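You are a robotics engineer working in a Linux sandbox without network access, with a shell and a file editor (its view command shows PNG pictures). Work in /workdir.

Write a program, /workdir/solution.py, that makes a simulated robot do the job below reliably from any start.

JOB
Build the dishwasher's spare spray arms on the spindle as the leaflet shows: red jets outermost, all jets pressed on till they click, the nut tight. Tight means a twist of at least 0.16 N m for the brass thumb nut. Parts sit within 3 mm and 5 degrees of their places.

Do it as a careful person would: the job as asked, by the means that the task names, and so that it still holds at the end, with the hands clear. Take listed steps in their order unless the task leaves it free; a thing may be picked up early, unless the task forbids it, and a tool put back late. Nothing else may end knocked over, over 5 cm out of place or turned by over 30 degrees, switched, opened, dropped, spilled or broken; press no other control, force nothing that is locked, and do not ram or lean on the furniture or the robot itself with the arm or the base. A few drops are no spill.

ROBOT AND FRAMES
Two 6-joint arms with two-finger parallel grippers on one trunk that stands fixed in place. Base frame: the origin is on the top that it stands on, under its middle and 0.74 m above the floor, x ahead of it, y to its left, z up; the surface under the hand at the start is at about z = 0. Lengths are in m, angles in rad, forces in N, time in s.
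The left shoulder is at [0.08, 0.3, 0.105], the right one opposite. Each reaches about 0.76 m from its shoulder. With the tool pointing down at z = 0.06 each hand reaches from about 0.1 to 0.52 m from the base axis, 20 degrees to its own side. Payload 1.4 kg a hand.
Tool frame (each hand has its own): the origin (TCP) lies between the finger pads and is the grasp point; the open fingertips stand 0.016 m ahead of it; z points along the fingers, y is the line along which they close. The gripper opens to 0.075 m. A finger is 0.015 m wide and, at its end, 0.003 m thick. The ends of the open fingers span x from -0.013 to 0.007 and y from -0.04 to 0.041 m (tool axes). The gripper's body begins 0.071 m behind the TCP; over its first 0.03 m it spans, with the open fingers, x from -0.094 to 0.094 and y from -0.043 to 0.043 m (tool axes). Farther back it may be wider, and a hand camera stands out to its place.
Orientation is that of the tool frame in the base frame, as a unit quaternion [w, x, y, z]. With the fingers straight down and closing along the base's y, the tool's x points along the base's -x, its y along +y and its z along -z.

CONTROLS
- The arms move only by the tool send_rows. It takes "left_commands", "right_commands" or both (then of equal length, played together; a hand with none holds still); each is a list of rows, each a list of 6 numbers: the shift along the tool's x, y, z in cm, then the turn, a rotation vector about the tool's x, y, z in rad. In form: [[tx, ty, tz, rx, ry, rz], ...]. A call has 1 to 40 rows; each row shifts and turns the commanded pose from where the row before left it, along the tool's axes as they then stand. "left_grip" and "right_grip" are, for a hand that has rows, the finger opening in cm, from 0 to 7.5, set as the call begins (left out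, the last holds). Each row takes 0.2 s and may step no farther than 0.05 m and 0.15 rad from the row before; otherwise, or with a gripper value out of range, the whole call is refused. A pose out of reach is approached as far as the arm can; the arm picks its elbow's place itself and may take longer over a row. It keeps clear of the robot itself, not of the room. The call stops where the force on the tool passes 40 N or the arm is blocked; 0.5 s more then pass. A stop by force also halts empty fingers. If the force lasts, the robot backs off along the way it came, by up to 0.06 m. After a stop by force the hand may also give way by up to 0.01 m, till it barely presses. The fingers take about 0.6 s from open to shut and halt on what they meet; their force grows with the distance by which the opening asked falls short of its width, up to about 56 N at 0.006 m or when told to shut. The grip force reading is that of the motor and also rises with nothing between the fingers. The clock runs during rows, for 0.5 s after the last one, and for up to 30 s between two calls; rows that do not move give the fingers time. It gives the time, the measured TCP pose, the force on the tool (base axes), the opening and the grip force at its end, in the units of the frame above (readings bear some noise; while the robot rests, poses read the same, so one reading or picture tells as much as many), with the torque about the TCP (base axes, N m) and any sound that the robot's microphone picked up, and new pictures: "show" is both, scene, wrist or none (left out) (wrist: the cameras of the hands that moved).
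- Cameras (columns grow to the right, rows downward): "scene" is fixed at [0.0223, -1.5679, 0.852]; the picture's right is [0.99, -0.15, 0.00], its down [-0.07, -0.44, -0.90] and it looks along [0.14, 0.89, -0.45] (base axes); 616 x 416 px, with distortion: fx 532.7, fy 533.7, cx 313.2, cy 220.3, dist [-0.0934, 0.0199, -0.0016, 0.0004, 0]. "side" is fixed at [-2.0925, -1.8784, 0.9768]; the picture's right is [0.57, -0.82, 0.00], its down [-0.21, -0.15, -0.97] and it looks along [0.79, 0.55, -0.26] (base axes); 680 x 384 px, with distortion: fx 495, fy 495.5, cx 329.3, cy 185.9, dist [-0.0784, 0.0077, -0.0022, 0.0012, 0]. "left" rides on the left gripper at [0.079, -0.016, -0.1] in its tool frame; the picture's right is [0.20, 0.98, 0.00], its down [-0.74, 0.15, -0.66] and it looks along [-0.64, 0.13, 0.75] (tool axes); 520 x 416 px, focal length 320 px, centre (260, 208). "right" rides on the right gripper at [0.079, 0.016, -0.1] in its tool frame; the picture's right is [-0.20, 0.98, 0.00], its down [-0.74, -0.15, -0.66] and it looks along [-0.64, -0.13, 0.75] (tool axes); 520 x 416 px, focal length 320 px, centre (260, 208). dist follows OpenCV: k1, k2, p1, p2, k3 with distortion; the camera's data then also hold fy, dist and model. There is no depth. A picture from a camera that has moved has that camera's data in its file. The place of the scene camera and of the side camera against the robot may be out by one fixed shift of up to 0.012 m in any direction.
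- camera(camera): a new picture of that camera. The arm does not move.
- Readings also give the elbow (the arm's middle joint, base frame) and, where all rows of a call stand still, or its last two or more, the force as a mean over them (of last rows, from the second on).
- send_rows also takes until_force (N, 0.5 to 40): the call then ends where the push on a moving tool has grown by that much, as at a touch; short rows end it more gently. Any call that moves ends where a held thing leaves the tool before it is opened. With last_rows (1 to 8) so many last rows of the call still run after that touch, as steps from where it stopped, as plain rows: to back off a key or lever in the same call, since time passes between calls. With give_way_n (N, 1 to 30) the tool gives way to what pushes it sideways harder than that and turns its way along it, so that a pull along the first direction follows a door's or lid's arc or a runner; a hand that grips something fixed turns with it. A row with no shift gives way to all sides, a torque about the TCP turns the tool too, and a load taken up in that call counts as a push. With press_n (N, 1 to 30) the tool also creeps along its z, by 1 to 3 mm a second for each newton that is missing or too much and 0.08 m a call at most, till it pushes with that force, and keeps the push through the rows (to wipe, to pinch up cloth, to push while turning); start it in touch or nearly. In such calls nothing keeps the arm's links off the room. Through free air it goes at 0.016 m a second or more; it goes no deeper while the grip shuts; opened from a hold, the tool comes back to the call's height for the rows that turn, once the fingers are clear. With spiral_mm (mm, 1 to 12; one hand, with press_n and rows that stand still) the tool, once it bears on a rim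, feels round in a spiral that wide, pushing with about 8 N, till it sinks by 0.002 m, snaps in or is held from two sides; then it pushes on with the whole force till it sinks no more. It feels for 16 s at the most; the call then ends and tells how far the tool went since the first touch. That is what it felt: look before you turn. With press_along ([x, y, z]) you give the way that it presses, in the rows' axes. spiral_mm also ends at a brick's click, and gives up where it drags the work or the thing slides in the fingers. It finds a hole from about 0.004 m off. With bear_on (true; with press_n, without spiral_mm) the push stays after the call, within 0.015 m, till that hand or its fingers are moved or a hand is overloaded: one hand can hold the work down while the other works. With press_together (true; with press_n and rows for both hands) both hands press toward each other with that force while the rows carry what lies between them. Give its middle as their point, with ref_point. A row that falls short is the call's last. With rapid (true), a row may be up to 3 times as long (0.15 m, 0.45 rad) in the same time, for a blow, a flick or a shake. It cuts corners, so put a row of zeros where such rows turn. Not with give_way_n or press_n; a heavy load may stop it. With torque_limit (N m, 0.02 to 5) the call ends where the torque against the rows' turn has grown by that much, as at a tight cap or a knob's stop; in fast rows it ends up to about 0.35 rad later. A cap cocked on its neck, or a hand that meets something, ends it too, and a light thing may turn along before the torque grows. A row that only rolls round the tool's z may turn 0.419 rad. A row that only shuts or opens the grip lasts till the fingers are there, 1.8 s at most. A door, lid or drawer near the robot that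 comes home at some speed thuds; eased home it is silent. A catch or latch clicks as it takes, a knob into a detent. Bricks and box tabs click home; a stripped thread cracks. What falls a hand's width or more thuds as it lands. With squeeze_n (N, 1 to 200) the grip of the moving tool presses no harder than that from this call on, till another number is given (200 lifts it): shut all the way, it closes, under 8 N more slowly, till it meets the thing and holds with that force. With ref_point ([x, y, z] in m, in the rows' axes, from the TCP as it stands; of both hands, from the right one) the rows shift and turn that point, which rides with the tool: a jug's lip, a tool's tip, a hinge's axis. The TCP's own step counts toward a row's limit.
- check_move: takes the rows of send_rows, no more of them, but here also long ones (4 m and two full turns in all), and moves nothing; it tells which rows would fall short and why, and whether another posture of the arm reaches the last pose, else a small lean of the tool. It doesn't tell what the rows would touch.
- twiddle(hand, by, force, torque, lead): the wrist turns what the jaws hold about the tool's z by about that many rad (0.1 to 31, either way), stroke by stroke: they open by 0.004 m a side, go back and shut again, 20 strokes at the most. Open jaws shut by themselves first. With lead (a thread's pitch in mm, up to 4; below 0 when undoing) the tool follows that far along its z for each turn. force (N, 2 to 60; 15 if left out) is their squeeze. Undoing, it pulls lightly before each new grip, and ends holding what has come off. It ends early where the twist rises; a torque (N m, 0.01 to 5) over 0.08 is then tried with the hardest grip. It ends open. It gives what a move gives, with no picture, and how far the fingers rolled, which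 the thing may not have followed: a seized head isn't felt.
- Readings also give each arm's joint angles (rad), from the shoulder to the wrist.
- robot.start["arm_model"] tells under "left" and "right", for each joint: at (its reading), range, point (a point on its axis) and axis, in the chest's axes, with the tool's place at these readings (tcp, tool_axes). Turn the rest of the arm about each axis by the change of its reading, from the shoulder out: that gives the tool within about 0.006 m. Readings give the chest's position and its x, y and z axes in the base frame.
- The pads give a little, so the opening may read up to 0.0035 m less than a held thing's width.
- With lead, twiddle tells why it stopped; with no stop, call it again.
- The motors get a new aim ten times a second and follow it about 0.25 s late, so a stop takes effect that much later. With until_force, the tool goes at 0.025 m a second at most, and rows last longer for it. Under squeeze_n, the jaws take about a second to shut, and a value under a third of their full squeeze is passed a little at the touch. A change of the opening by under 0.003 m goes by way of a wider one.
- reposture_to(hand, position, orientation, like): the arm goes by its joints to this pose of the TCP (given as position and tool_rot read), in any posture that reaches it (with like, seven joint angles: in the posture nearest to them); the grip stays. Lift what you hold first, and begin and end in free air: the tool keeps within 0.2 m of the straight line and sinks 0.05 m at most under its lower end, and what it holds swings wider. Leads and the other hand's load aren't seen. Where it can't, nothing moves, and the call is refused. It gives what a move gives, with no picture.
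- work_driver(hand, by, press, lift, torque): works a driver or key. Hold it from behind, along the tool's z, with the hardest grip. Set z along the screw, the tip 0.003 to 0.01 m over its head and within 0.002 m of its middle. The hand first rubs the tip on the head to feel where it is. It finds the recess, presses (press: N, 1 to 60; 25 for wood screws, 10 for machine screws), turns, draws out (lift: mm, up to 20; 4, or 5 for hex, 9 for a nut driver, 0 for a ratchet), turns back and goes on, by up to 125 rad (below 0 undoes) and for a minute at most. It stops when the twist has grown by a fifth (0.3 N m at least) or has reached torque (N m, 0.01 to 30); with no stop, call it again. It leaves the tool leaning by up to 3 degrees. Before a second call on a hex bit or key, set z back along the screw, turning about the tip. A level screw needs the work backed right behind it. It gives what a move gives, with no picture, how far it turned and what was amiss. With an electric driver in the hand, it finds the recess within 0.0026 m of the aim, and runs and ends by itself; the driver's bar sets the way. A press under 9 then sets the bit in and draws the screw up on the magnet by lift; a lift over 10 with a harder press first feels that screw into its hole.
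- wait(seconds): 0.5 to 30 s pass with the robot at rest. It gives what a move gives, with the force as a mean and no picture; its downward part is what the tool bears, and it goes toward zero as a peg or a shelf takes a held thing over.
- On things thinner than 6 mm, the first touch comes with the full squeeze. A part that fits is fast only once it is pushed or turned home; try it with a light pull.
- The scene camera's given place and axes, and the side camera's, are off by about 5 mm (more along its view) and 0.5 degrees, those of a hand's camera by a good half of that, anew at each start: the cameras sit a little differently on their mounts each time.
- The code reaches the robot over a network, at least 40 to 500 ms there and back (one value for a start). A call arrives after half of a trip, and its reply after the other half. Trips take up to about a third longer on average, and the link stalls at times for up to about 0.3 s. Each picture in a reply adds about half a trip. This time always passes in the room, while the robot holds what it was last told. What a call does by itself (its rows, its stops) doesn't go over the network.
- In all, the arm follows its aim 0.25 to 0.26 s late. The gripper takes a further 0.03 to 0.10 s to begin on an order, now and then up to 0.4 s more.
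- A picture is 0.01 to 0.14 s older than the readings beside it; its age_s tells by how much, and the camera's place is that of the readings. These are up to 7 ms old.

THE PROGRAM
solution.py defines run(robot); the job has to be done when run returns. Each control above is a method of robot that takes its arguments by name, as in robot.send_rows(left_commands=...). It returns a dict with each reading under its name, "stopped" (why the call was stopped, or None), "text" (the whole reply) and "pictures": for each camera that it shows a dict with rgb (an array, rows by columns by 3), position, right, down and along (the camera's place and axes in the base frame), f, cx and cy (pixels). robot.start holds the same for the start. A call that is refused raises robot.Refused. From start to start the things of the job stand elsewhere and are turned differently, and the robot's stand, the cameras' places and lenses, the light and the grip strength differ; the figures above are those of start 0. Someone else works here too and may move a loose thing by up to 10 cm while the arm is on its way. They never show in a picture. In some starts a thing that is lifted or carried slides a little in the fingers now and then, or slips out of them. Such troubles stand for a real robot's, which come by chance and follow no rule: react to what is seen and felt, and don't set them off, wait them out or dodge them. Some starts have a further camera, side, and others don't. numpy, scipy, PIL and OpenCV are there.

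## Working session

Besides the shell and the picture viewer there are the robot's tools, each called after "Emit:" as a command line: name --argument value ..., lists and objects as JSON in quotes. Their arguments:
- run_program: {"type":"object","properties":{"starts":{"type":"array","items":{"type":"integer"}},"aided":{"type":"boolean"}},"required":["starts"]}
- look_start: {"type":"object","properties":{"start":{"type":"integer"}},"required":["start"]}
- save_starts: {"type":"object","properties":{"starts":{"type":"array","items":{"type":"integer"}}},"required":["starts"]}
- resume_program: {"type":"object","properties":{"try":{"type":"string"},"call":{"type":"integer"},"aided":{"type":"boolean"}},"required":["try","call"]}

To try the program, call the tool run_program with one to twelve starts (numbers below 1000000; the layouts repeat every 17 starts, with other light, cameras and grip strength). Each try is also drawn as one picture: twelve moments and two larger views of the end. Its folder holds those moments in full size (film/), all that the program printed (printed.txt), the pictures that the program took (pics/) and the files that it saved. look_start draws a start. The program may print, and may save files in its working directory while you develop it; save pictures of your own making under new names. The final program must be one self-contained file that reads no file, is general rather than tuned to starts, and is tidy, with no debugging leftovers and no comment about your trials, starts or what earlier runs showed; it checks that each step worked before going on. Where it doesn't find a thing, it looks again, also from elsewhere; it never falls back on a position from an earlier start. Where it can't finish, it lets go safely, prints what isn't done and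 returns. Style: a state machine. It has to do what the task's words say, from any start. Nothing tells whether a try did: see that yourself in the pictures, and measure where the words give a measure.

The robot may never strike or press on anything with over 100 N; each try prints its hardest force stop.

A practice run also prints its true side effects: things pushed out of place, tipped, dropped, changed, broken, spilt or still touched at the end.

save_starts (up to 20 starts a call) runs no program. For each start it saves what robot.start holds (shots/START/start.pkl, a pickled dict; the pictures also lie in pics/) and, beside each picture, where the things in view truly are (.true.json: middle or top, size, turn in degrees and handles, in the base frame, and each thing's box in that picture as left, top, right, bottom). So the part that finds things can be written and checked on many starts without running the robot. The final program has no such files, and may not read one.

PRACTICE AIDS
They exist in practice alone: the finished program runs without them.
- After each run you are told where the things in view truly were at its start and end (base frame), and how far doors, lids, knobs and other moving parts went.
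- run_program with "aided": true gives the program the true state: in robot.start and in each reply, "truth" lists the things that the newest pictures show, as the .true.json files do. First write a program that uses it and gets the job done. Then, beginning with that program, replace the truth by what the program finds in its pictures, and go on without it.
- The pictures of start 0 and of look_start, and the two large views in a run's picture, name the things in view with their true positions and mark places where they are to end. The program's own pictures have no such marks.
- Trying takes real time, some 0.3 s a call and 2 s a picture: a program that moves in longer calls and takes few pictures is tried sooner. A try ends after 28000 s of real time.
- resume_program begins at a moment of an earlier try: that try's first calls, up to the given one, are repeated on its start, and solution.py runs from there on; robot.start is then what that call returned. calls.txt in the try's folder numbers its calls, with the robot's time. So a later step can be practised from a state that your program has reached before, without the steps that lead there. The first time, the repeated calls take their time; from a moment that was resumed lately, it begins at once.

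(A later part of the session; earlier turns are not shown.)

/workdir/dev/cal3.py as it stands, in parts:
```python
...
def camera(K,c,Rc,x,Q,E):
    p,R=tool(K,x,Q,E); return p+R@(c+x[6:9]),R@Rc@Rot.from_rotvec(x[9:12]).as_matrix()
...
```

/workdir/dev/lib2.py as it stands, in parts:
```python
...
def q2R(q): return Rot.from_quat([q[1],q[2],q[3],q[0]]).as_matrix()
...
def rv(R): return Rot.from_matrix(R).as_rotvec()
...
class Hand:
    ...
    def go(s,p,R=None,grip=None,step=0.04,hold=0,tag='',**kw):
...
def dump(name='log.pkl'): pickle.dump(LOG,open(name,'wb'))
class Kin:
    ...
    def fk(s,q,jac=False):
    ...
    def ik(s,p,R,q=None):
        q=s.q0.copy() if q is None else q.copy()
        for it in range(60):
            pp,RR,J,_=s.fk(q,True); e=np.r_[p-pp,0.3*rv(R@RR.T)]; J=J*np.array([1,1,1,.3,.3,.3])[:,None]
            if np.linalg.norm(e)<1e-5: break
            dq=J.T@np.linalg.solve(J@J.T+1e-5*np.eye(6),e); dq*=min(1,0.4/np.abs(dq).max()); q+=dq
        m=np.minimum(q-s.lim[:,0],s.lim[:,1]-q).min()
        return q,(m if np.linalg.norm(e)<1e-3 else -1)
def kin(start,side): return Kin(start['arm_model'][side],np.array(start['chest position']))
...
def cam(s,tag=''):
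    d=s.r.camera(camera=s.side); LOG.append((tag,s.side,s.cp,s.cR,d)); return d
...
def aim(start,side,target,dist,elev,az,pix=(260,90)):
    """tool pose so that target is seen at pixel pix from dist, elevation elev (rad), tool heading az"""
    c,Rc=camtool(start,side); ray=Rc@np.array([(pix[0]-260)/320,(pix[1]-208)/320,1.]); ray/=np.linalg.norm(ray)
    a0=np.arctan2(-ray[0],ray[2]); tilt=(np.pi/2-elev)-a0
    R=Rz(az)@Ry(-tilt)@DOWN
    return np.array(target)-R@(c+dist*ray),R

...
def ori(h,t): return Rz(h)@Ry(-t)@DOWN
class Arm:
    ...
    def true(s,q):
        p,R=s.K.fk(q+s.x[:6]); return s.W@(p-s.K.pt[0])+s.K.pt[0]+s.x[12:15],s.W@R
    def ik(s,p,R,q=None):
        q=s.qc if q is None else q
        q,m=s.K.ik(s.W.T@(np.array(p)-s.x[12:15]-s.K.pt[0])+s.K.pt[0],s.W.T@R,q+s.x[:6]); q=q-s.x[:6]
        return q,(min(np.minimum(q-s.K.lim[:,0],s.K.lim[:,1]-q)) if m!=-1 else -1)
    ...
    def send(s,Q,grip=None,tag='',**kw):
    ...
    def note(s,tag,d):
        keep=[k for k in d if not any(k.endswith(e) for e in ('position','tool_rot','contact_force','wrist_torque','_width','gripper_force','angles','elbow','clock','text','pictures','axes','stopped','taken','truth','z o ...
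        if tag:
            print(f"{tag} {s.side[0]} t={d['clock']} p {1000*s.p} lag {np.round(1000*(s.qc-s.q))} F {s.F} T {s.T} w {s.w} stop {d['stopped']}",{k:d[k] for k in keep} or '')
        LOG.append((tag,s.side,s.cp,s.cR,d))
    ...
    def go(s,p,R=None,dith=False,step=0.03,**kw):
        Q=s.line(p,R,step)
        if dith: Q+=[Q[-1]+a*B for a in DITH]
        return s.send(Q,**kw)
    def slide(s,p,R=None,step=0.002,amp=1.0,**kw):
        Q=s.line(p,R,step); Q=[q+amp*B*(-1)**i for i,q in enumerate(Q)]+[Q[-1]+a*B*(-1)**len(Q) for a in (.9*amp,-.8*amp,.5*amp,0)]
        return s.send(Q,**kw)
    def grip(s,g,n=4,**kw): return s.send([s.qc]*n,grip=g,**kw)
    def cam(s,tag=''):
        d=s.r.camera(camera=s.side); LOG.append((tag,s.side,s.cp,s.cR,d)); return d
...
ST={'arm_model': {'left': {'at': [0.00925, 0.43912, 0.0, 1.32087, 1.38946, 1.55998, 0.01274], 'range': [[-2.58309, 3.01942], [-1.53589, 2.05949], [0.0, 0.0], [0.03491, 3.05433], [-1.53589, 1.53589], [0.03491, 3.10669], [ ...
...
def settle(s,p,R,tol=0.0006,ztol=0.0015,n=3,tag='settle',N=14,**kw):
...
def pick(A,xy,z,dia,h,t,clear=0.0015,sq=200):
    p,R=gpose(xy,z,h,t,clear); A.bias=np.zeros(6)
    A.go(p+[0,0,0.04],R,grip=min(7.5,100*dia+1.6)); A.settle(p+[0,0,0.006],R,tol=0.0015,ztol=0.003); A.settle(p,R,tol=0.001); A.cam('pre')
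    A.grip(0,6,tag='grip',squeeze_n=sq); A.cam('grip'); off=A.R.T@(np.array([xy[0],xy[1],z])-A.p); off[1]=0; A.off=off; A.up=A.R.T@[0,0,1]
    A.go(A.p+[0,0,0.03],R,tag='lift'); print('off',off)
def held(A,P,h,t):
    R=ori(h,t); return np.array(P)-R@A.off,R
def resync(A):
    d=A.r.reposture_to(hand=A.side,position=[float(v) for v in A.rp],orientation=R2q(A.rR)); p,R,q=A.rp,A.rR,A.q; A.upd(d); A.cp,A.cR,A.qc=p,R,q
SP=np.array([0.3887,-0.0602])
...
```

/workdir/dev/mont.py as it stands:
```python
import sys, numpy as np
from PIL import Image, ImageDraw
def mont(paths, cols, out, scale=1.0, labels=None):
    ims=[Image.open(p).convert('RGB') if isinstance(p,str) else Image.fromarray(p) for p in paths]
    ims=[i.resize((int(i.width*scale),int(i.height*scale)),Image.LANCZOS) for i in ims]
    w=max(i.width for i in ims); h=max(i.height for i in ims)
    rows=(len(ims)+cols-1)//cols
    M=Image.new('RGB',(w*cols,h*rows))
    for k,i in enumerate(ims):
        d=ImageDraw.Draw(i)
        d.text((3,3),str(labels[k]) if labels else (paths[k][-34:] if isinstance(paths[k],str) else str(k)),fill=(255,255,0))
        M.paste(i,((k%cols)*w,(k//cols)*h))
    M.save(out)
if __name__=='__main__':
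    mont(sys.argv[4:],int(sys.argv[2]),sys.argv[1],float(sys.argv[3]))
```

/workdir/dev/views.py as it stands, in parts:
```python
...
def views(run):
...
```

View /workdir/pics/m1.png

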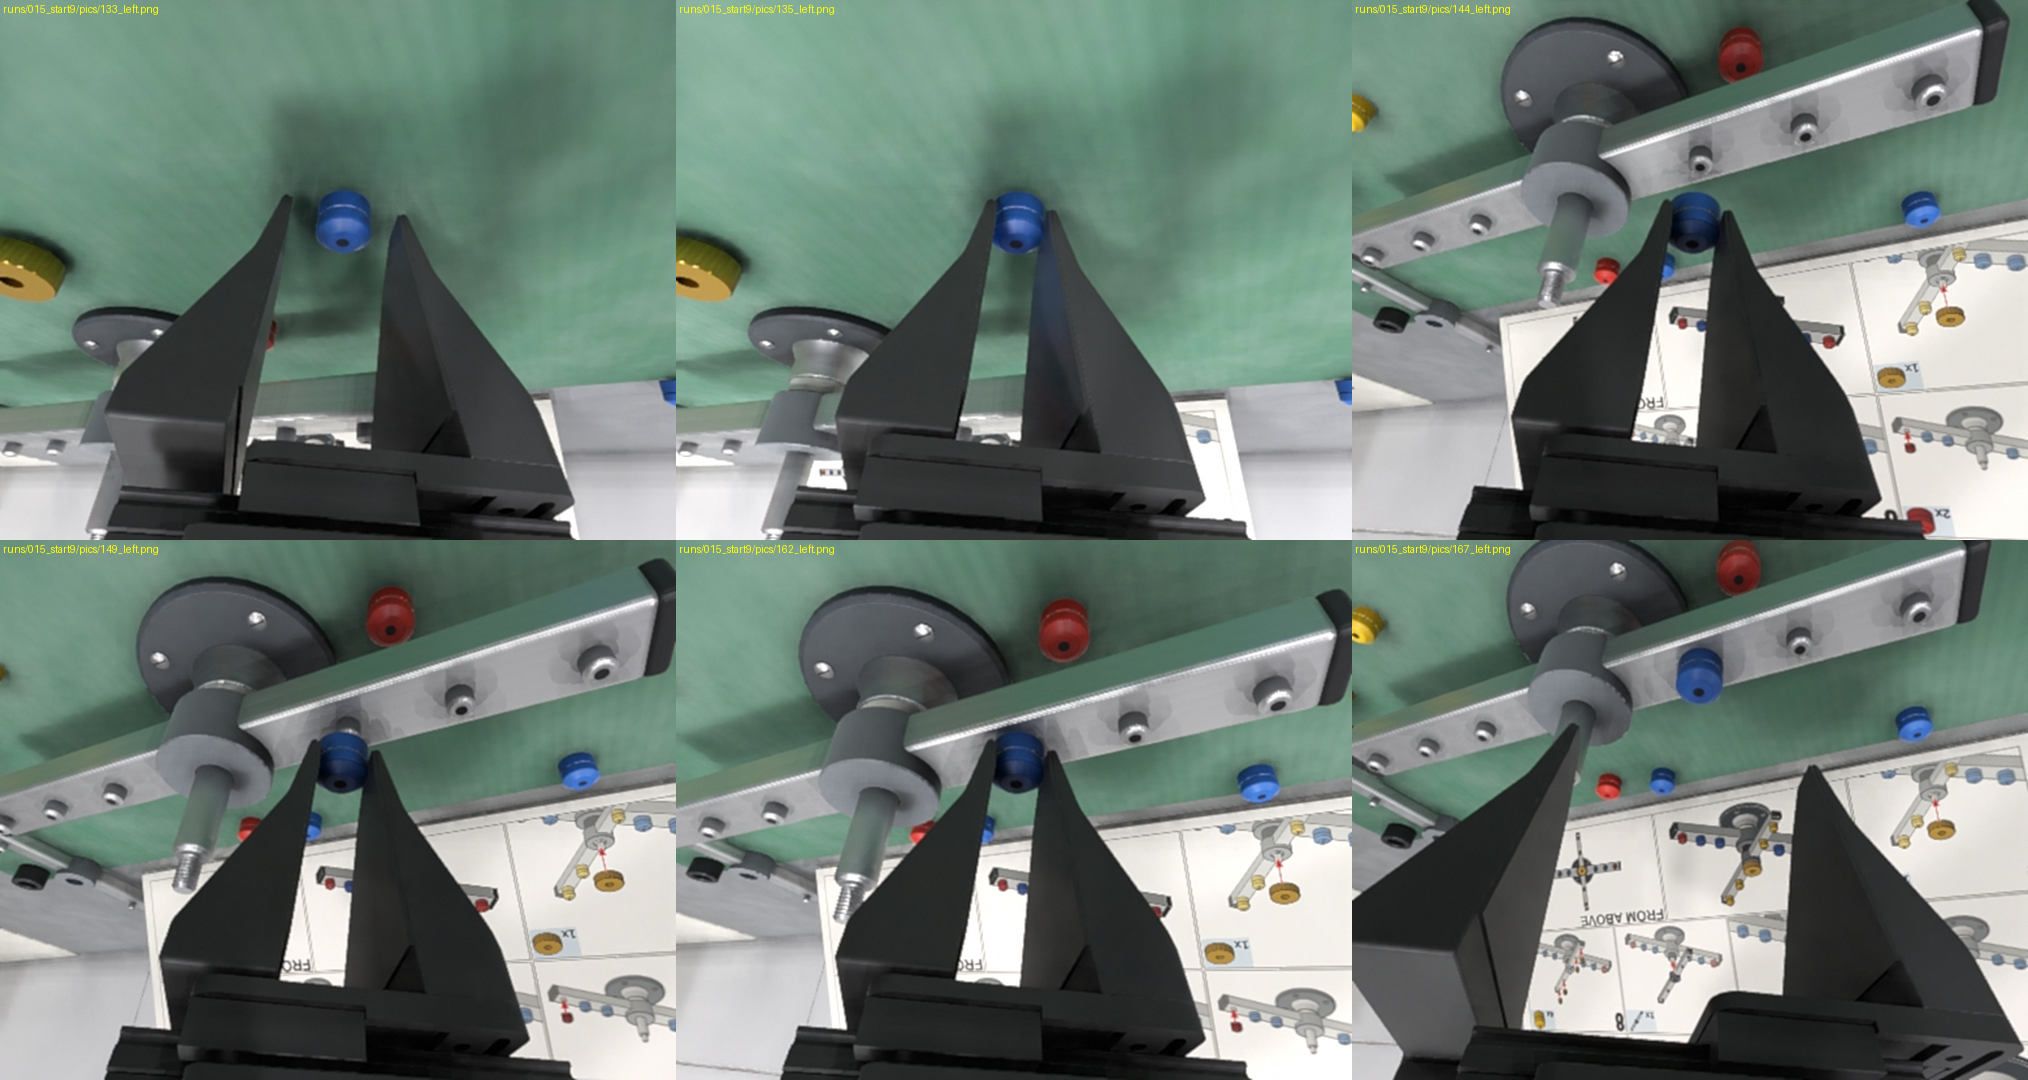

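```bash
cd /workdir
tail -1 runs/015_start9/calls.txt; cat dev/lib2.py > solution.py; cat >> solution.py <<'E'
def run(robot):
    L=Arm(robot,'left',9,ST); R=Arm(robot,'right',9,ST); A=L
    try:
        resync(L); resync(R)
        L.go([0.42,0.1,0.13],ori(-0.9,0.3)); pick(L,(0.505,0.083),0.003,0.018,-0.95,0.3,clear=0.002)
        h,t,zt=-0.5,0.3,0.064; yaw=np.radians(88)
        A.go([0.47,0.083,0.11]); A.bias=np.zeros(6)
        for off in ((0,0.0015),(0,0.0025),(0,0.0035),(0,-0.0025),(0,-0.0035),(0,0.0045),(0.002,0),(-0.003,0),(0.004,0)):
            d=robot.camera(camera='scene'); d=A.cam('pre'); tr=[x for x in d['truth'] if x['name']=='wash jet' and abs(x['centre'][2]-0.064)<0.003 and x['centre'][1]<0.01]; ya=[x['yaw'] for x in d['truth'] if x['name']=='wide wash arm']
            if ya: yaw=np.radians(ya[0]+180)
            N=SP+0.093*np.array([np.cos(yaw),np.sin(yaw)]); print('=== off',off,'yaw',ya)
            p,Ro=held(A,[*(N+off),zt+0.008],h,t); A.go(p+[0,0,0.005],Ro); A.settle(p,Ro,ztol=0.003,n=2); A.cam('near'); p0,R0=A.true(A.qc)
            for k in range(1,9):
                d=A.go(p0-[0,0,0.005*k+0.005],R0,step=0.0025); e=A.p+A.R@A.off-[*N,zt]; print('      jet at',np.round(1000*e,1),A.F,d.get('heard'))
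                if e[2]<-0.0035: break
            A.cam('pressed'); A.go(p0+[0,0,0.02],R0)
            if 'heard' in d: break
    finally: dump()
E
```

```text
134 269.1 s camera
```

Emit:
resume_program --try "runs/015_start9" --call 134 --aided true

```text
start 9: the program ran to its end; ended at 427 s after 109 calls; force stops 0; side effects: sa jet1 is still touched; picture: runs/016_start9/film.png
truly, at the start (base frame, m): slide ring middle [0.454, 0.255, 0.008], turned 77.0 degrees; wide wash arm middle [0.14, 0.075, 0.013], turned -96.0 degrees; spacer bush middle [0.503, -0.366, 0.011], turned 35.0 degrees; thin rinse arm middle [0.508, -0.31, 0.013], turned -177.0 degrees; brass thumb nut middle [0.297, -0.047, 0.011], turned -104.0 degrees; wash jet middle [0.317, 0.088, 0.011], turned -45.0 degrees; wash jet middle [0.505, 0.083, 0.011], turned 117.0 degrees; wash jet middle [0.527, 0.22, 0.01], turned 12.0 degrees; wash jet middle [0.507, -0.084, 0.011], turned -112.0 degrees; drive jet middle [0.382, 0.014, 0.011], turned 24.0 degrees; drive jet middle [0.5, -0.126, 0.011], turned 40.0 degrees; rinse jet middle [0.367, -0.237, 0.011], turned 134.0 degrees; rinse jet middle [0.34, -0.171, 0.011], turned -174.0 degrees; rinse jet middle [0.231, -0.303, 0.011], turned 158.0 degrees; rinse jet middle [0.169, -0.264, 0.008], turned -123.0 degrees; push pin middle [0.409, 0.385, 0.024], turned -90.0 degrees
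truly, at the end (base frame, m): slide ring middle [0.389, -0.06, 0.034], turned 7.0 degrees; wide wash arm middle [0.389, -0.06, 0.051], turned -93.0 degrees; spacer bush middle [0.503, -0.366, 0.011], turned 35.0 degrees; thin rinse arm middle [0.508, -0.31, 0.013], turned -177.0 degrees; brass thumb nut middle [0.297, -0.047, 0.011], turned -104.0 degrees; wash jet middle [0.391, -0.005, 0.064], turned -48.0 degrees; wash jet middle [0.4, 0.029, 0.105], turned 139.0 degrees; wash jet middle [0.527, 0.22, 0.01], turned 12.0 degrees; wash jet middle [0.507, -0.084, 0.011], turned -112.0 degrees; drive jet middle [0.382, 0.014, 0.011], turned 24.0 degrees; drive jet middle [0.5, -0.126, 0.011], turned 40.0 degrees; rinse jet middle [0.367, -0.237, 0.011], turned 134.0 degrees; rinse jet middle [0.34, -0.171, 0.011], turned -174.0 degrees; rinse jet middle [0.231, -0.303, 0.011], turned 158.0 degrees; rinse jet middle [0.169, -0.264, 0.008], turned -123.0 degrees; spray arm set leaflet middle [0.636, -0.06, 0.133], turned -90.0 degrees
 -3.   0.9] None
      jet at [ 0.8  2.  -3.8] [ 4.1 -3.5  2.2] None
=== off (0, 0.0025) yaw [-91.0]
    [ 0.2 -0.4 -0.1]
settle 0 err [ 0.2 -0.4 -0.1] [-0.1  0.1 -0. ] bias [  1. -14.  -1.  -4.   2.   1.] t 316.9
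      jet at [1.6 2.4 2.1] [ 3.3 -3.2  2.7] None
      jet at [ 1.   1.9 -2.8] [ 3.9 -3.2  2.8] None
      jet at [ 1.4  1.9 -6.1] [ 4.  -4.1  2.4] None
=== off (0, 0.0035) yaw [-92.0]
    [ 0.4 -0.6  2.1]
    [ 0.8  0.5 -0.2]
settle 1 err [ 0.8  0.5 -0.2] [ 0.  -0.2  0. ] bias [  0. -11.   0.  -1.  -2.  -1.] t 332.1
      jet at [1.2 3.3 2.2] [ 3.7 -3.1  2.5] None
      jet at [ 0.6  4.3 -3.1] [ 2.7 -2.   2.6] None
      jet at [ 1.8  3.1 -6. ] [ 3.1 -3.6  2.2] None
=== off (0, -0.0025) yaw [-92.0]
    [2.2 2.8 2. ]
    [0.7 0.6 0.3]
settle 1 err [0.7 0.6 0.3] [-0.2 -0.2  0.1] bias [ 4. -5. -1.  1.  1.  3.] t 347.1
      jet at [ 0.9 -2.8  3.3] [ 2.2 -2.   2.4] None
      jet at [ 0.7 -1.9 -3.4] [ 2.6 -2.1  2.2] None
      jet at [ 1.4 -2.2 -6.3] [ 2.7 -1.7  2.6] None
=== off (0, -0.0035) yaw [-92.0]
    [0.6 1.3 0.2]
    [ 1.   1.8 -1.6]
settle 1 err [ 1.   1.8 -1.6] [0.  0.2 0.2] bias [ 6. -7. -1. -1.  2.  4.] t 362.1
      jet at [ 2.1 -2.3  0.2] [ 4.  -2.5  2.2] None
      jet at [ 2.5 -2.6 -3.7] [ 3.1 -1.8  1.9] None
=== off (0, 0.0045) yaw [-92.0]
    [ 0.8  0.6 -5.5]
    [1.  0.1 0.1]
settle 1 err [1.  0.1 0.1] [ 0.  -0.3  0.1] bias [  2. -18.   0.   2.  -3.  -0.] t 376.2
      jet at [0.8 5.7 2.3] [ 3.2 -3.   1.4] None
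      jet at [ 2.   5.  -1.2] [ 3.  -2.6  1.9] None
      jet at [ 1.8  4.6 -5.9] [ 2.9 -3.6  2.1] None
=== off (0.002, 0) yaw [-92.0]
    [1.1 2.3 2.2]
    [1.6 1.8 2.1]
settle 1 err [1.6 1.8 2.1] [-0.2 -0.2  0.1] bias [ 6. -8. -0.  1. -1.  5.] t 391.2
      jet at [4.7 0.8 4.1] [ 2.4 -2.6  2.1] None
      jet at [ 4.6  0.9 -1.2] [ 1.9 -2.7  1.5] None
      jet at [ 4.6  0.7 -4.5] [ 3.1 -2.1  2.7] None
=== off (-0.003, 0) yaw [-92.0]
    [ 1.5  1.5 -3.5]
    [ 1.5  0.5 -1.8]
settle 1 err [ 1.5  0.5 -1.8] [-0.   0.3  0.2] bias [  7. -22.   6.  -0.   3.   6.] t 406.3
      jet at [-1.9  0.2 -0.2] [ 4.  -4.1  2.7] None
      jet at [-1.8  0.3 -4.6] [ 5.2 -3.3  2.2] None
=== off (0.004, 0) yaw [-93.0]
    [0.5 2.  2.9]
    [ 0.9 -0.1  2.9]
settle 1 err [ 0.9 -0.1  2.9] [-0.2 -0.4  0.2] bias [ 6. -9.  4. -0.  1.  2.] t 420.3
      jet at [ 6.3 -0.6  7.2] [ 0.8 -1.2  2.7] None
      jet at [5.9 0.1 0.8] [ 2.5 -1.1  2.8] None
      jet at [ 6.5 -0.  -3. ] [ 1.1 -1.4  1.8] None
      jet at [ 6.8 -0.4 -6.2] [ 2.1 -1.5  2.9] None
```

```bash
cd /workdir && head -20 runs/016_start9/printed.txt | cut -c1-170; python3 - <<'E'
import sys; sys.path.insert(0,'dev')
from views import *
from mont import mont
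V=views('runs/016_start9')
mont([v[0][70:270,160:360] for v in V],10,'pics/m1.png',1.0,[v[4] for v in V])
L=pickle.load(open('runs/016_start9/log.pkl','rb'))
for l in L:
    if l[0] in('near','pressed','grip'): print(l[0],[(t['centre'],t['tilt']) for t in l[4].get('truth',[]) if t['name']=='wash jet' and t['centre'][2]>0.03 and t['centre'][1]>0.01])
E
```

```text
    [-2.1 -0.4  0.9]
    [-0.4 -0.9  0.5]
settle 1 err [-0.4 -0.9  0.5] [ 0.1  0.  -0.1] bias [-2.  4. -3. -3. -5. -3.] t 283.1
    [-0.4 -1.2  0.6]
    [-0.4 -0.  -1.1]
settle 1 err [-0.4 -0.  -1.1] [-0.  0.  0.] bias [-2.  5. -8.  2. -4. -3.] t 291.2
grip l t=293.6 p [502.2028  85.9011  21.4704] lag [-3.  4. -6.  0. -6. -2.] F [-5.3  2.5  0. ] T [ 0.   -0.03  0.  ] w 0.0166 stop None 
lift l t=295.1 p [504.9995  84.5051  46.7641] lag [ -0.  -1. -17.  28.   0.   3.] F [-4.6  1.1 -3.1] T [-0.04 -0.08  0.01] w 0.0166 stop None 
off [0.0016 0.     0.0188]
=== off (0, 0.0015) yaw [-91.0]
    [-0.8  1.6 -6.3]
    [-0.4  0.6 -2. ]
settle 1 err [-0.4  0.6 -2. ] [0.2 0.3 0. ] bias [  1. -13.  -3.  -3.   1.   1.] t 306.9
      jet at [1.1 1.8 1.8] [ 5.  -3.   0.9] None
      jet at [ 0.8  2.  -3.8] [ 4.1 -3.5  2.2] None
=== off (0, 0.0025) yaw [-91.0]
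    [ 0.2 -0.4 -0.1]
settle 0 err [ 0.2 -0.4 -0.1] [-0.1  0.1 -0. ] bias [  1. -14.  -1.  -4.   2.   1.] t 316.9
      jet at [1.6 2.4 2.1] [ 3.3 -3.2  2.7] None
      jet at [ 1.   1.9 -2.8] [ 3.9 -3.2  2.8] None
grip []
grip []
near [([0.39, 0.035, 0.08], 0)]
pressed [([0.391, 0.034, 0.07], 0)]
near [([0.391, 0.035, 0.082], 0)]
pressed [([0.392, 0.034, 0.068], 1)]
near [([0.392, 0.035, 0.082], 0)]
pressed [([0.393, 0.035, 0.068], 1)]
near [([0.392, 0.03, 0.082], 1)]
pressed [([0.393, 0.029, 0.067], 1)]
near [([0.392, 0.029, 0.08], 0)]
pressed [([0.393, 0.028, 0.07], 1)]
near [([0.392, 0.036, 0.082], 0)]
pressed [([0.393, 0.035, 0.068], 1)]
near [([0.394, 0.033, 0.084], 1)]
pressed [([0.396, 0.032, 0.069], 1)]
near [([0.389, 0.032, 0.08], 0)]
pressed [([0.39, 0.032, 0.069], 1)]
near [([0.398, 0.031, 0.085], 1)]
pressed [([0.399, 0.03, 0.068], 1)]
```

View /workdir/pics/m1.png

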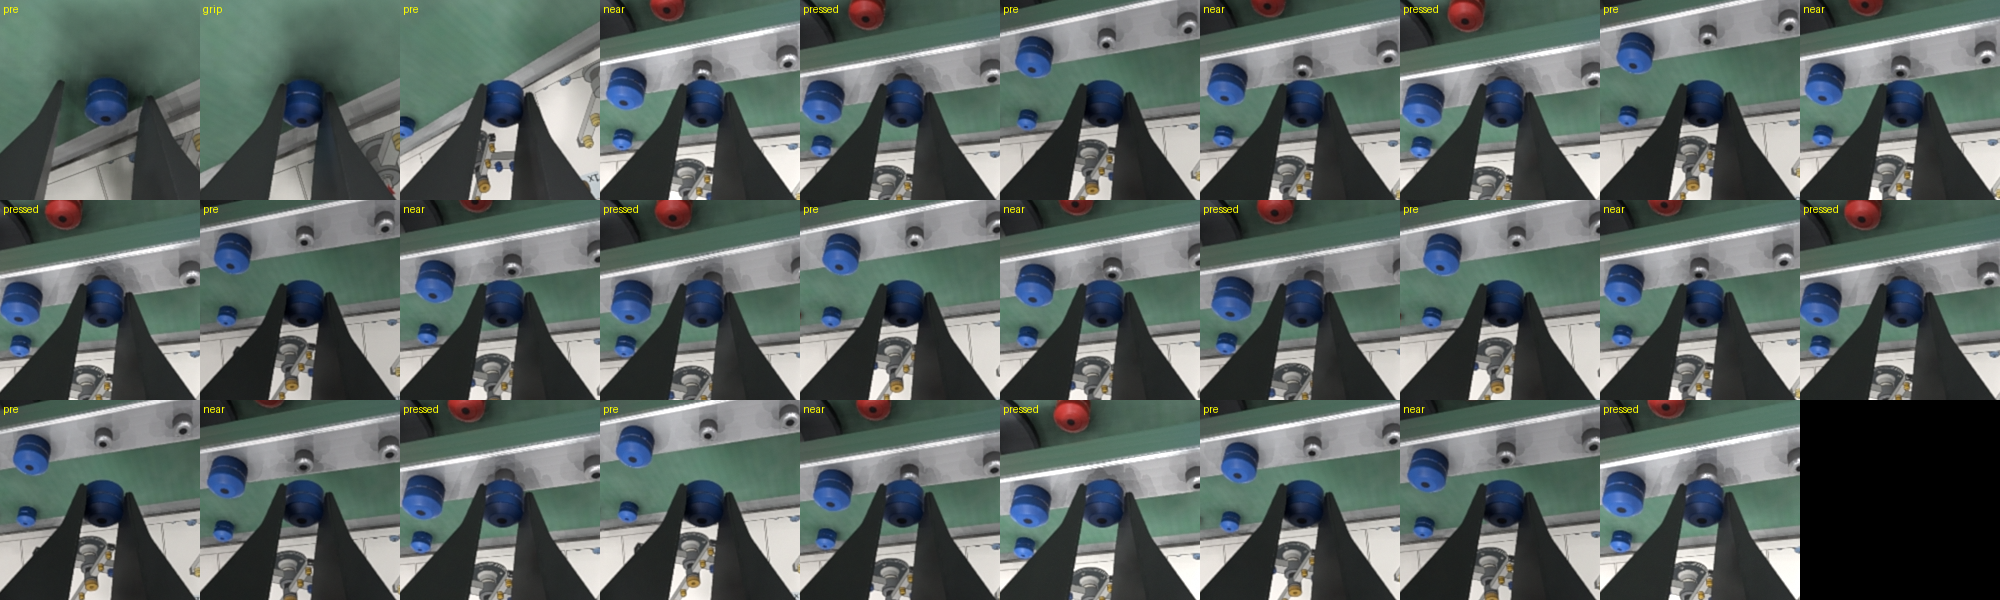

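```bash
cd /workdir && tail -1 runs/016_start9/calls.txt; cat dev/lib2.py > solution.py; cat >> solution.py <<'E'
def run(robot):
    L=Arm(robot,'left',9,ST); R=Arm(robot,'right',9,ST); A=L; A.off=np.array([0.0016,0,0.0188])
    try:
        resync(L)
        h,t,zt=-0.5,0.3,0.064; yaw=np.radians(87); A.bias=np.zeros(6)
        for off in ((0,0.007),(0,0.0055),(0,0.0045),(0,0.0037),(0,0.003),(0,0.0023),(0,0.0015),(0,0.001)):
            d=A.cam('pre'); ya=[x['yaw'] for x in d['truth'] if x['name']=='wide wash arm']
            if ya: yaw=np.radians(ya[0]+180)
            N=SP+0.093*np.array([np.cos(yaw),np.sin(yaw)]); print('=== off',off,'yaw',ya,N)
            p,Ro=held(A,[*(N+off),zt+0.006],h,t); A.go(p+[0,0,0.005],Ro); A.settle(p,Ro,ztol=0.003,n=2); p0,R0=A.true(A.qc); heard=None
            for k in (15,22,29,36,45):
                d=A.go(p0-[0,0,0.001*k],R0,step=0.0025); e=A.p+A.R@A.off-[*N,zt]; c=A.cam('pressed'); heard=heard or d.get('heard') or c.get('heard')
                print('      jet at',np.round(1000*e,1),A.F,heard,[(t['centre'],t['tilt']) for t in c['truth'] if t['name']=='wash jet' and t['centre'][2]>0.03 and t['centre'][1]>0.01])
            if heard: break
            A.go(p0+[0,0,0.02],R0)
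    finally: dump()
E
```

```text
243 427.1 s send_rows
```

Emit:
resume_program --try "runs/016_start9" --call 243 --aided true

```text
start 9: the program ran to its end; ended at 448 s after 15 calls; force stops 0; side effects: sa jet1 is still touched; picture: runs/017_start9/film.png
truly, at the start (base frame, m): slide ring middle [0.454, 0.255, 0.008], turned 77.0 degrees; wide wash arm middle [0.14, 0.075, 0.013], turned -96.0 degrees; spacer bush middle [0.503, -0.366, 0.011], turned 35.0 degrees; thin rinse arm middle [0.508, -0.31, 0.013], turned -177.0 degrees; brass thumb nut middle [0.297, -0.047, 0.011], turned -104.0 degrees; wash jet middle [0.317, 0.088, 0.011], turned -45.0 degrees; wash jet middle [0.505, 0.083, 0.011], turned 117.0 degrees; wash jet middle [0.527, 0.22, 0.01], turned 12.0 degrees; wash jet middle [0.507, -0.084, 0.011], turned -112.0 degrees; drive jet middle [0.382, 0.014, 0.011], turned 24.0 degrees; drive jet middle [0.5, -0.126, 0.011], turned 40.0 degrees; rinse jet middle [0.367, -0.237, 0.011], turned 134.0 degrees; rinse jet middle [0.34, -0.171, 0.011], turned -174.0 degrees; rinse jet middle [0.231, -0.303, 0.011], turned 158.0 degrees; rinse jet middle [0.169, -0.264, 0.008], turned -123.0 degrees; push pin middle [0.409, 0.385, 0.024], turned -90.0 degrees
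truly, at the end (base frame, m): slide ring middle [0.389, -0.06, 0.034], turned 4.0 degrees; wide wash arm middle [0.389, -0.06, 0.051], turned -98.0 degrees; spacer bush middle [0.503, -0.366, 0.011], turned 35.0 degrees; thin rinse arm middle [0.508, -0.31, 0.013], turned -177.0 degrees; brass thumb nut middle [0.297, -0.047, 0.011], turned -104.0 degrees; wash jet middle [0.396, -0.005, 0.062], turned -53.0 degrees; wash jet middle [0.401, 0.033, 0.061], turned 140.0 degrees; wash jet middle [0.527, 0.22, 0.01], turned 12.0 degrees; wash jet middle [0.507, -0.084, 0.011], turned -112.0 degrees; drive jet middle [0.382, 0.014, 0.011], turned 24.0 degrees; drive jet middle [0.5, -0.126, 0.011], turned 40.0 degrees; rinse jet middle [0.367, -0.237, 0.011], turned 134.0 degrees; rinse jet middle [0.34, -0.171, 0.011], turned -174.0 degrees; rinse jet middle [0.231, -0.303, 0.011], turned 158.0 degrees; rinse jet middle [0.169, -0.264, 0.008], turned -123.0 degrees; spray arm set leaflet middle [0.636, -0.06, 0.133], turned -90.0 degrees
=== off (0, 0.007) yaw [-95.0] [0.3968 0.0324]
    [-2.3  0.5 -5.3]
    [-0.4 -0.  -2.8]
settle 1 err [-0.4 -0.  -2.8] [ 0.4  0.2 -0. ] bias [ -2. -12.  -3.  -3.  -4.  -4.] t 438.1
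      jet at [ 0.1  6.6 -3.7] [ 6.5 -4.   5.5] None [([0.396, 0.038, 0.067], 0)]
      jet at [ 1.5  6.3 -3.7] [ 5.3 -3.9  6.7] None [([0.397, 0.038, 0.067], 1)]
      jet at [ 3.2  5.7 -4.1] [ 3.1 -2.9  8.9] None [([0.399, 0.037, 0.067], 3)]
      jet at [ 4.9  4.6 -4.4] [ 2.4 -1.9 10.4] None [([0.401, 0.036, 0.067], 3)]
      jet at [  5.5   0.8 -11.2] [ 2.6 -1.8 10.7] snap [([0.401, 0.033, 0.061], 4)]
```

```bash
cd /workdir
cat > /tmp/e.py <<'E'
import sys; sys.path.insert(0,'dev')
from views import *
np.set_printoptions(precision=3)
st=pickle.load(open('shots/9/start.pkl','rb'))
for side in ('left','right'):
    K=kin(st,side); X=[];Y=[];Z=[]
    for run in ('013','015','016','017'):
        for tag,s,cp,cR,d in pickle.load(open(f'runs/{run}_start9/log.pkl','rb')):
            if s!=side or side+'_position' not in d: continue
            q0=np.array(d[side+'_joint angles'])[K.idx]; q,_=K.ik(np.array(d[side+'_position']),q2R(d[side+'_tool_rot']),q0); qc,_=K.ik(cp,cR,q0)
            J=K.fk(q,True)[2]; X.append(qc-q); Y.append(-J.T@np.r_[d[side+'_contact_force'],d[side+'_wrist_torque']]); Z.append(-J[:3].T@d[side+'_contact_force'])
    X,Y,Z=map(np.array,(X,Y,Z)); print(side,len(X))
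    for j in range(6):
        for nm,y in (('full',Y),('F only',Z)):
            A=np.c_[X[:,j],np.ones(len(X))]; c=np.linalg.lstsq(A,y[:,j],rcond=None)[0]; print('  ',j,nm,c,np.std(A@c-y[:,j]).round(3),np.std(y[:,j]).round(3),end='')
        print()
    c=np.linalg.lstsq(np.c_[X,np.ones(len(X))],Z[:,:4],rcond=None)[0]; print(c.T.round(1))
E
OMP_NUM_THREADS=1 python3 /tmp/e.py
```

```text
left 139
   0 full [-2.165  0.043] 0.24 0.24   0 F only [0.925 0.037] 0.247 0.247
   1 full [54.715  0.688] 1.338 1.612   1 F only [54.963  0.723] 1.373 1.644
   2 full [93.436  0.408] 0.964 1.75   2 F only [95.879  0.432] 0.973 1.787
   3 full [-25.365   0.25 ] 0.807 0.986   3 F only [-27.241   0.273] 0.82 1.021
   4 full [-0.901  0.004] 0.09 0.09   4 F only [-2.798 -0.015] 0.096 0.097
   5 full [ 2.009 -0.017] 0.054 0.056   5 F only [-0.555 -0.013] 0.043 0.043
[[  5.8   4.5  -2.8  -3.    7.5  -0.7   0. ]
 [-56.1  27.9  61.3 -17.1   6.9   4.7   0.4]
 [-92.3 -13.3  74.1 -22.5  20.5   0.5   0.5]
 [-57.3 -33.   35.6 -15.6  18.8  -7.2   0.3]]
right 66
   0 full [27.38   0.035] 0.191 0.213   0 F only [29.113  0.03 ] 0.197 0.221
   1 full [-4.018 -0.188] 0.595 0.597   1 F only [-4.505 -0.16 ] 0.617 0.619
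   2 full [85.454 -0.073] 0.792 1.16   2 F only [87.303 -0.044] 0.809 1.185
   3 full [-19.001   0.024] 0.829 0.873   3 F only [-22.062   0.042] 0.838 0.896
   4 full [-2.861 -0.028] 0.087 0.09   4 F only [-5.674 -0.037] 0.089 0.099
   5 full [ 4.03  -0.005] 0.064 0.075   5 F only [1.887 0.006] 0.064 0.067
[[ 18.1  -1.9  -4.6  -2.4   5.6   5.3   0. ]
 [ 10.2   3.2  46.   -5.7  12.   -2.5  -0.1]
 [  4.  -42.1  70.3  -6.9  18.8  -8.2  -0.2]
 [ -1.5 -47.2  36.7  -5.   10.9  -7.   -0.2]]
```

```bash
cd /workdir && cat > /tmp/e.py <<'E'
import sys; sys.path.insert(0,'dev')
from views import *
np.set_printoptions(precision=3)
st=pickle.load(open('shots/9/start.pkl','rb'))
for side in ('left','right'):
    K=kin(st,side); X=[];Y=[];Z=[]
    for run in ('013','015','016','017'):
        for tag,s,cp,cR,d in pickle.load(open(f'runs/{run}_start9/log.pkl','rb')):
            if s!=side or side+'_position' not in d: continue
            q0=np.array(d[side+'_joint angles'])[K.idx]; q,_=K.ik(np.array(d[side+'_position']),q2R(d[side+'_tool_rot']),q0); qc,_=K.ik(cp,cR,q0)
            p,R,J,P=K.fk(q,True); X.append(qc-q); A=J[3:].T
            Y.append(np.r_[-np.cross(A[:3],P[3]-P[:3])@d[side+'_contact_force'],-A[3:]@d[side+'_wrist_torque']])
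    X,Y=map(np.array,(X,Y)); print(side,len(X))
    for j in range(6):
        A=np.c_[X[:,j],np.ones(len(X))]; c=np.linalg.lstsq(A,Y[:,j],rcond=None)[0]; print('  ',j,c,np.std(A@c-Y[:,j]).round(3),np.std(Y[:,j]).round(3))
    c=np.linalg.lstsq(np.c_[X,np.ones(len(X))],Y,rcond=None)[0]; print(c.T.round(1))
E
OMP_NUM_THREADS=1 python3 /tmp/e.py
```

```text
left 139
   0 [0.747 0.037] 0.236 0.236
   1 [67.403  0.269] 0.515 1.221
   2 [51.738  0.188] 0.516 0.959
   3 [ 1.875 -0.023] 0.047 0.063
   4 [1.897 0.019] 0.059 0.06
   5 [ 2.564 -0.004] 0.027 0.033
[[  5.8   4.4  -2.9  -2.9   7.1  -0.9   0. ]
 [  1.2  60.9  25.7  -1.5 -11.9  12.    0.1]
 [-35.   19.7  38.5  -6.9   1.7   7.8   0.3]
 [ -5.    1.1   0.4   2.5  -2.1   1.4  -0. ]
 [ -2.9   1.6   2.3   0.2   3.9  -0.3   0. ]
 [  0.7  -0.4  -0.4   0.1   1.3   1.5  -0. ]]
right 66
   0 [29.368  0.026] 0.189 0.214
   1 [49.062  0.075] 0.299 0.684
   2 [34.653 -0.13 ] 0.234 0.416
   3 [ 3.061 -0.018] 0.037 0.058
   4 [2.813 0.008] 0.024 0.032
   5 [ 2.143 -0.011] 0.029 0.036
[[18.2 -1.1 -4.7 -2.   4.9  5.3  0. ]
 [11.7 50.4  9.3 -0.6  1.1  4.5  0.1]
 [ 5.5  5.2 33.7 -1.8  7.9 -1.2 -0.1]
 [ 1.1  0.5  2.3  4.2 -0.9  0.5 -0. ]
 [-1.3  0.1 -0.5 -0.   2.7  0.6  0. ]
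 [-2.5  0.4  0.2 -0.2  1.   2.  -0. ]]
```

```bash
cd /workdir && cat dev/lib2.py > solution.py; cat >> solution.py <<'E'
def tr(A,name):
    c=A.cam('t'); print('    truth',[(t['centre'],t['yaw'],t['tilt']) for t in c['truth'] if t['name'] in name],c.get('heard') or '')
def thread(A,h,t,zseat,dia,drop=0.002):
    A.bias=np.zeros(6); p,R=held(A,[*SP,0.124],h,t); A.go([A.p[0],A.p[1],p[2]+0.005]); A.go(p+[0,0,0.005],R); A.settle(p,R,ztol=.003); A.cam('hover')
    p,R=held(A,[*SP,zseat+drop],h,t); A.slide(p,R,step=0.003); A.note('seat',A.d); print(1000*(A.p-p)); A.cam('seat')
    A.grip(100*dia+1.2,tag='open'); A.go([A.p[0],A.p[1],0.15],R,tag='up'); A.cam('after')
def run(robot):
    L=Arm(robot,'left',9,ST); R=Arm(robot,'right',9,ST); A=R
    try:
        resync(L); resync(R)
        L.go([0.33,0.05,0.14]); L.go([0.3,0.3,0.13],ori(0,0.15))
        R.go([0.28,-0.1,0.13],ori(1.3,0.25)); pick(R,(0.297,-0.047),0.003,0.032,1.3,0.25,clear=0.003); R.go([0.28,-0.12,0.06])
        p,Ro=held(R,[0.25,-0.18,0.004],0.6,0.25); R.go(p+[0,0,0.03],Ro); R.settle(p,Ro,tol=0.001,n=2); NP=R.p+R.R@R.off; R.grip(4.6); R.go(R.p+[0,0,0.09]); print(NP)
        R.go([0.42,-0.35,0.11],ori(0,0.25)); pick(R,(0.503,-0.366),0.003,0.026,0.0,0.25,clear=0.003)
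        thread(R,0.63,0.25,0.064,0.026); tr(R,['spacer bush'])
        R.go([0.42,-0.3,0.14],ori(0,0.3)); pick(R,(0.508,-0.31),0.003,0.032,np.radians(3),0.3,clear=0.004)
        thread(R,np.radians(0),0.3,0.080,0.032); tr(R,['spacer bush','thin rinse arm','wide wash arm'])
        for az in (0.2,0.7,1.2):
            p,Ro=aim(ST,'right',[*SP,0.07],0.24,0.9,az); R.go(p,Ro,dith=True); R.cam('look')
        R.go([0.25,-0.18,0.14],ori(0.6,0.25)); pick(R,NP[:2],0.003,0.032,0.6,0.25,clear=0.003)
        A.bias=np.zeros(6); p,Ro=held(A,[*SP,0.124],1.3,0.25); A.go([A.p[0],A.p[1],p[2]+0.005]); A.go(p+[0,0,0.005],Ro); A.settle(p,Ro,ztol=.003); A.cam('hover'); print(A.off,A.bias)
    finally: dump()
E
```

```text
(no output)
```

Emit:
resume_program --try "runs/015_start9" --call 134 --aided true

```text
start 9: the program ran to its end; ended at 464 s after 84 calls; force stops 0; side effects: sa nut is still touched; picture: runs/018_start9/film.png
truly, at the start (base frame, m): slide ring middle [0.454, 0.255, 0.008], turned 77.0 degrees; wide wash arm middle [0.14, 0.075, 0.013], turned -96.0 degrees; spacer bush middle [0.503, -0.366, 0.011], turned 35.0 degrees; thin rinse arm middle [0.508, -0.31, 0.013], turned -177.0 degrees; brass thumb nut middle [0.297, -0.047, 0.011], turned -104.0 degrees; wash jet middle [0.317, 0.088, 0.011], turned -45.0 degrees; wash jet middle [0.505, 0.083, 0.011], turned 117.0 degrees; wash jet middle [0.527, 0.22, 0.01], turned 12.0 degrees; wash jet middle [0.507, -0.084, 0.011], turned -112.0 degrees; drive jet middle [0.382, 0.014, 0.011], turned 24.0 degrees; drive jet middle [0.5, -0.126, 0.011], turned 40.0 degrees; rinse jet middle [0.367, -0.237, 0.011], turned 134.0 degrees; rinse jet middle [0.34, -0.171, 0.011], turned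 -174.0 degrees; rinse jet middle [0.231, -0.303, 0.011], turned 158.0 degrees; rinse jet middle [0.169, -0.264, 0.008], turned -123.0 degrees; push pin middle [0.409, 0.385, 0.024], turned -90.0 degrees
truly, at the end (base frame, m): wide wash arm middle [0.389, -0.06, 0.051], turned -91.0 degrees; spacer bush middle [0.389, -0.06, 0.072], turned 69.0 degrees; thin rinse arm middle [0.389, -0.06, 0.09], turned 179.0 degrees; brass thumb nut middle [0.389, -0.059, 0.129], turned -102.0 degrees; wash jet middle [0.39, -0.005, 0.064], turned -46.0 degrees; wash jet middle [0.505, 0.083, 0.011], turned 117.0 degrees; wash jet middle [0.511, 0.222, 0.011], turned 15.0 degrees; wash jet middle [0.507, -0.084, 0.011], turned -112.0 degrees; drive jet middle [0.382, 0.014, 0.011], turned 24.0 degrees; drive jet middle [0.5, -0.126, 0.011], turned 40.0 degrees; rinse jet middle [0.367, -0.237, 0.011], turned 134.0 degrees; rinse jet middle [0.34, -0.171, 0.011], turned -174.0 degrees; rinse jet middle [0.231, -0.303, 0.011], turned 158.0 degrees; rinse jet middle [0.169, -0.264, 0.008], turned -123.0 degrees; push pin middle [0.309, 0.385, 0.024], turned -90.0 degrees; push pin middle [0.259, 0.385, 0.024], turned -90.0 degrees
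83.8352] lag [  1. -15.   9.  -7.  -2.   1.] F [4.9 2.8 1.2] T [-0.07  0.06  0.02] w 0.0248 stop None 
[ 1.0822 -1.0771 -3.2598]
open r t=360.9 p [387.0156 -62.6814  83.8261] lag [  0. -15.   9.  -7.  -2.   2.] F [4.6 3.4 0.9] T [-0.02  0.05  0.  ] w 0.0388 stop None 
up r t=362.3 p [390.9099 -59.8196 150.2713] lag [ -2.  11. -17.  34.  -4.  -2.] F [-3.8 -2.6 -2.8] T [ 0.04 -0.08 -0.05] w 0.0388 stop None 
    truth [([0.389, -0.06, 0.072], 69.0, 0)] 
    [-0.3  1.   4.4]
    [-1.2  1.4 -2.8]
    [-0.   0.7 -1.4]
settle 2 err [-0.   0.7 -1.4] [-0.   0.1  0.1] bias [-4.  1.  0. -4. -5. -5.] t 380.2
    [0.3 0.5 1.3]
settle 0 err [0.3 0.5 1.3] [-0.  -0.1  0.1] bias [-3.  3.  3. -6. -4. -4.] t 384.4
grip r t=386.9 p [ 504.0226 -310.6707   25.749 ] lag [-2.  3.  3. -6. -6. -2.] F [-2.6  0.9  0.4] T [-0.08 -0.08  0.02] w 0.0311 stop None 
lift r t=388.3 p [ 505.84   -310.5575   46.1982] lag [ -1. -19.  -7.  19.  -2.  -1.] F [-2.8 -0.3 -3.4] T [-0.02 -0.07 -0.02] w 0.0311 stop None 
off [0.0029 0.     0.0229]
    [-0.1 -3.  -1.1]
    [ 0.  -1.6 -1.2]
    [ 0.3 -0.9 -2.1]
settle 2 err [ 0.3 -0.9 -2.1] [-0.2  0.3 -0.2] bias [ 3. -9. -1. -7. -2.  2.] t 404.7
seat r t=409.6 p [386.0637 -61.4717 100.5704] lag [  2. -23.  18. -15.  -1.   1.] F [5.5 5.1 1.4] T [-0.08  0.03 -0.01] w 0.0311 stop None 
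[ 1.3485 -1.2717 -4.1809]
open r t=411.6 p [385.7748 -61.1337 100.5629] lag [  2. -23.  18. -15.  -1.   1.] F [5.4 4.6 1.4] T [-0.06  0.06  0.01] w 0.0442 stop None 
up r t=412.8 p [391.4447 -56.7057 148.3637] lag [-1. -1. -8. 34. -1. -4.] F [-1.7 -1.1 -1.8] T [ 0.04 -0.07 -0.05] w 0.0442 stop None 
    truth [([0.389, -0.06, 0.051], -91.0, 0), ([0.389, -0.06, 0.072], 69.0, 0), ([0.389, -0.06, 0.09], 179.0, 0)] 
    [ 0.7 -1.3  1. ]
    [-0.2 -1.1 -0.3]
settle 1 err [-0.2 -1.1 -0.3] [-0.1  0.1 -0. ] bias [ 4. -0.  2. -5.  0.  6.] t 439.6
    [ 0.3 -0.7  0.7]
settle 0 err [ 0.3 -0.7  0.7] [-0.1  0.1 -0.2] bias [ 5. -1.  5. -8.  0.  6.] t 443.8
grip r t=446.2 p [ 247.3661 -182.0753   23.7889] lag [ 5. -1.  5. -8.  2.  6.] F [ 1.  -0.4  0.5] T [-0.04  0.06  0.03] w 0.0308 stop None 
lift r t=447.7 p [ 249.4843 -181.7942   49.0375] lag [  4.  -8. -14.  27.   2.  -2.] F [-1.1 -0.6 -4. ] T [ 0.08 -0.07  0.01] w 0.0308 stop None 
off [0.0017 0.     0.021 ]
    [ 0.8 -3.5 -1.9]
    [ 0.2 -2.2 -1.7]
    [ 0.3 -1.3 -1.7]
settle 2 err [ 0.3 -1.3 -1.7] [-0.2  0.3 -0.1] bias [  4. -13.   1.  -9.  -5.  -4.] t 463.4
[0.0017 0.     0.021 ] [ 0.004  -0.0126  0.0007 -0.0086 -0.0053 -0.0039]
```

```bash
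cd /workdir && tail -1 runs/018_start9/calls.txt; cat dev/lib2.py > solution.py; cat >> solution.py <<'E'
def tr(A,name):
    c=A.cam('t'); print('    truth',[(t['centre'],t['yaw'],t['tilt']) for t in c['truth'] if t['name'] in name],c.get('heard') or '')
def turn(A,z,h0,h1,t,step=0.1,**kw):
    n=int(np.ceil(abs(h1-h0)/step)); Q=[]; q=A.qc
    for h in np.linspace(h0,h1,n+1)[1:]:
        q,m=A.ik(*held(A,[*SP,z],h,t),q); Q.append(q+A.bias)
        if m<0.02: print('margin',h,m)
    d=A.send(Q+[Q[-1]],**kw); print('      nut at',np.round(1000*(A.p+A.R@A.off-[*SP,0]),1),'heading lag',np.round(rv(A.R@ori(h1,t).T),3))
def run(robot):
    R=Arm(robot,'right',9,ST); A=R; A.off=np.array([0.0017,0,0.021]); A.bias=np.array([0.004,-0.0126,0.0007,-0.0086,-0.0053,-0.0039])
    names=['brass thumb nut','thin rinse arm','wide wash arm']; h0,h1,t=1.3,-0.1,0.25
    try:
        resync(R); p,Ro=held(A,[*SP,0.118],h0,t); A.settle(p,Ro,ztol=.003,n=2); p0,R0=A.true(A.qc)
        for k in (8,14,20,26):
            d=A.go(p0-[0,0,0.001*k],R0,step=0.0025,tag='down'); print('      nut at',np.round(1000*(A.p+A.R@A.off-[*SP,0]),1)); tr(A,names)
        z=0.118-0.026
        turn(A,z,h0,h1,t,tag='turn'); tr(A,names)
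        for k in range(6):
            z=(A.p+A.R@A.off)[2]
            A.go(*A.true(A.ik(*held(A,[*SP,z],h1,t))[0]+A.bias)); A.grip(4.4,tag='open'); tr(A,names)
            turn(A,z,h1,h0,t,step=0.14,tag='back'); A.grip(0,5,tag='shut')
            turn(A,z-0.005,h0,h1,t,tag='turn'); tr(A,names)
    finally: dump()
E
```

```text
218 463.7 s camera
```

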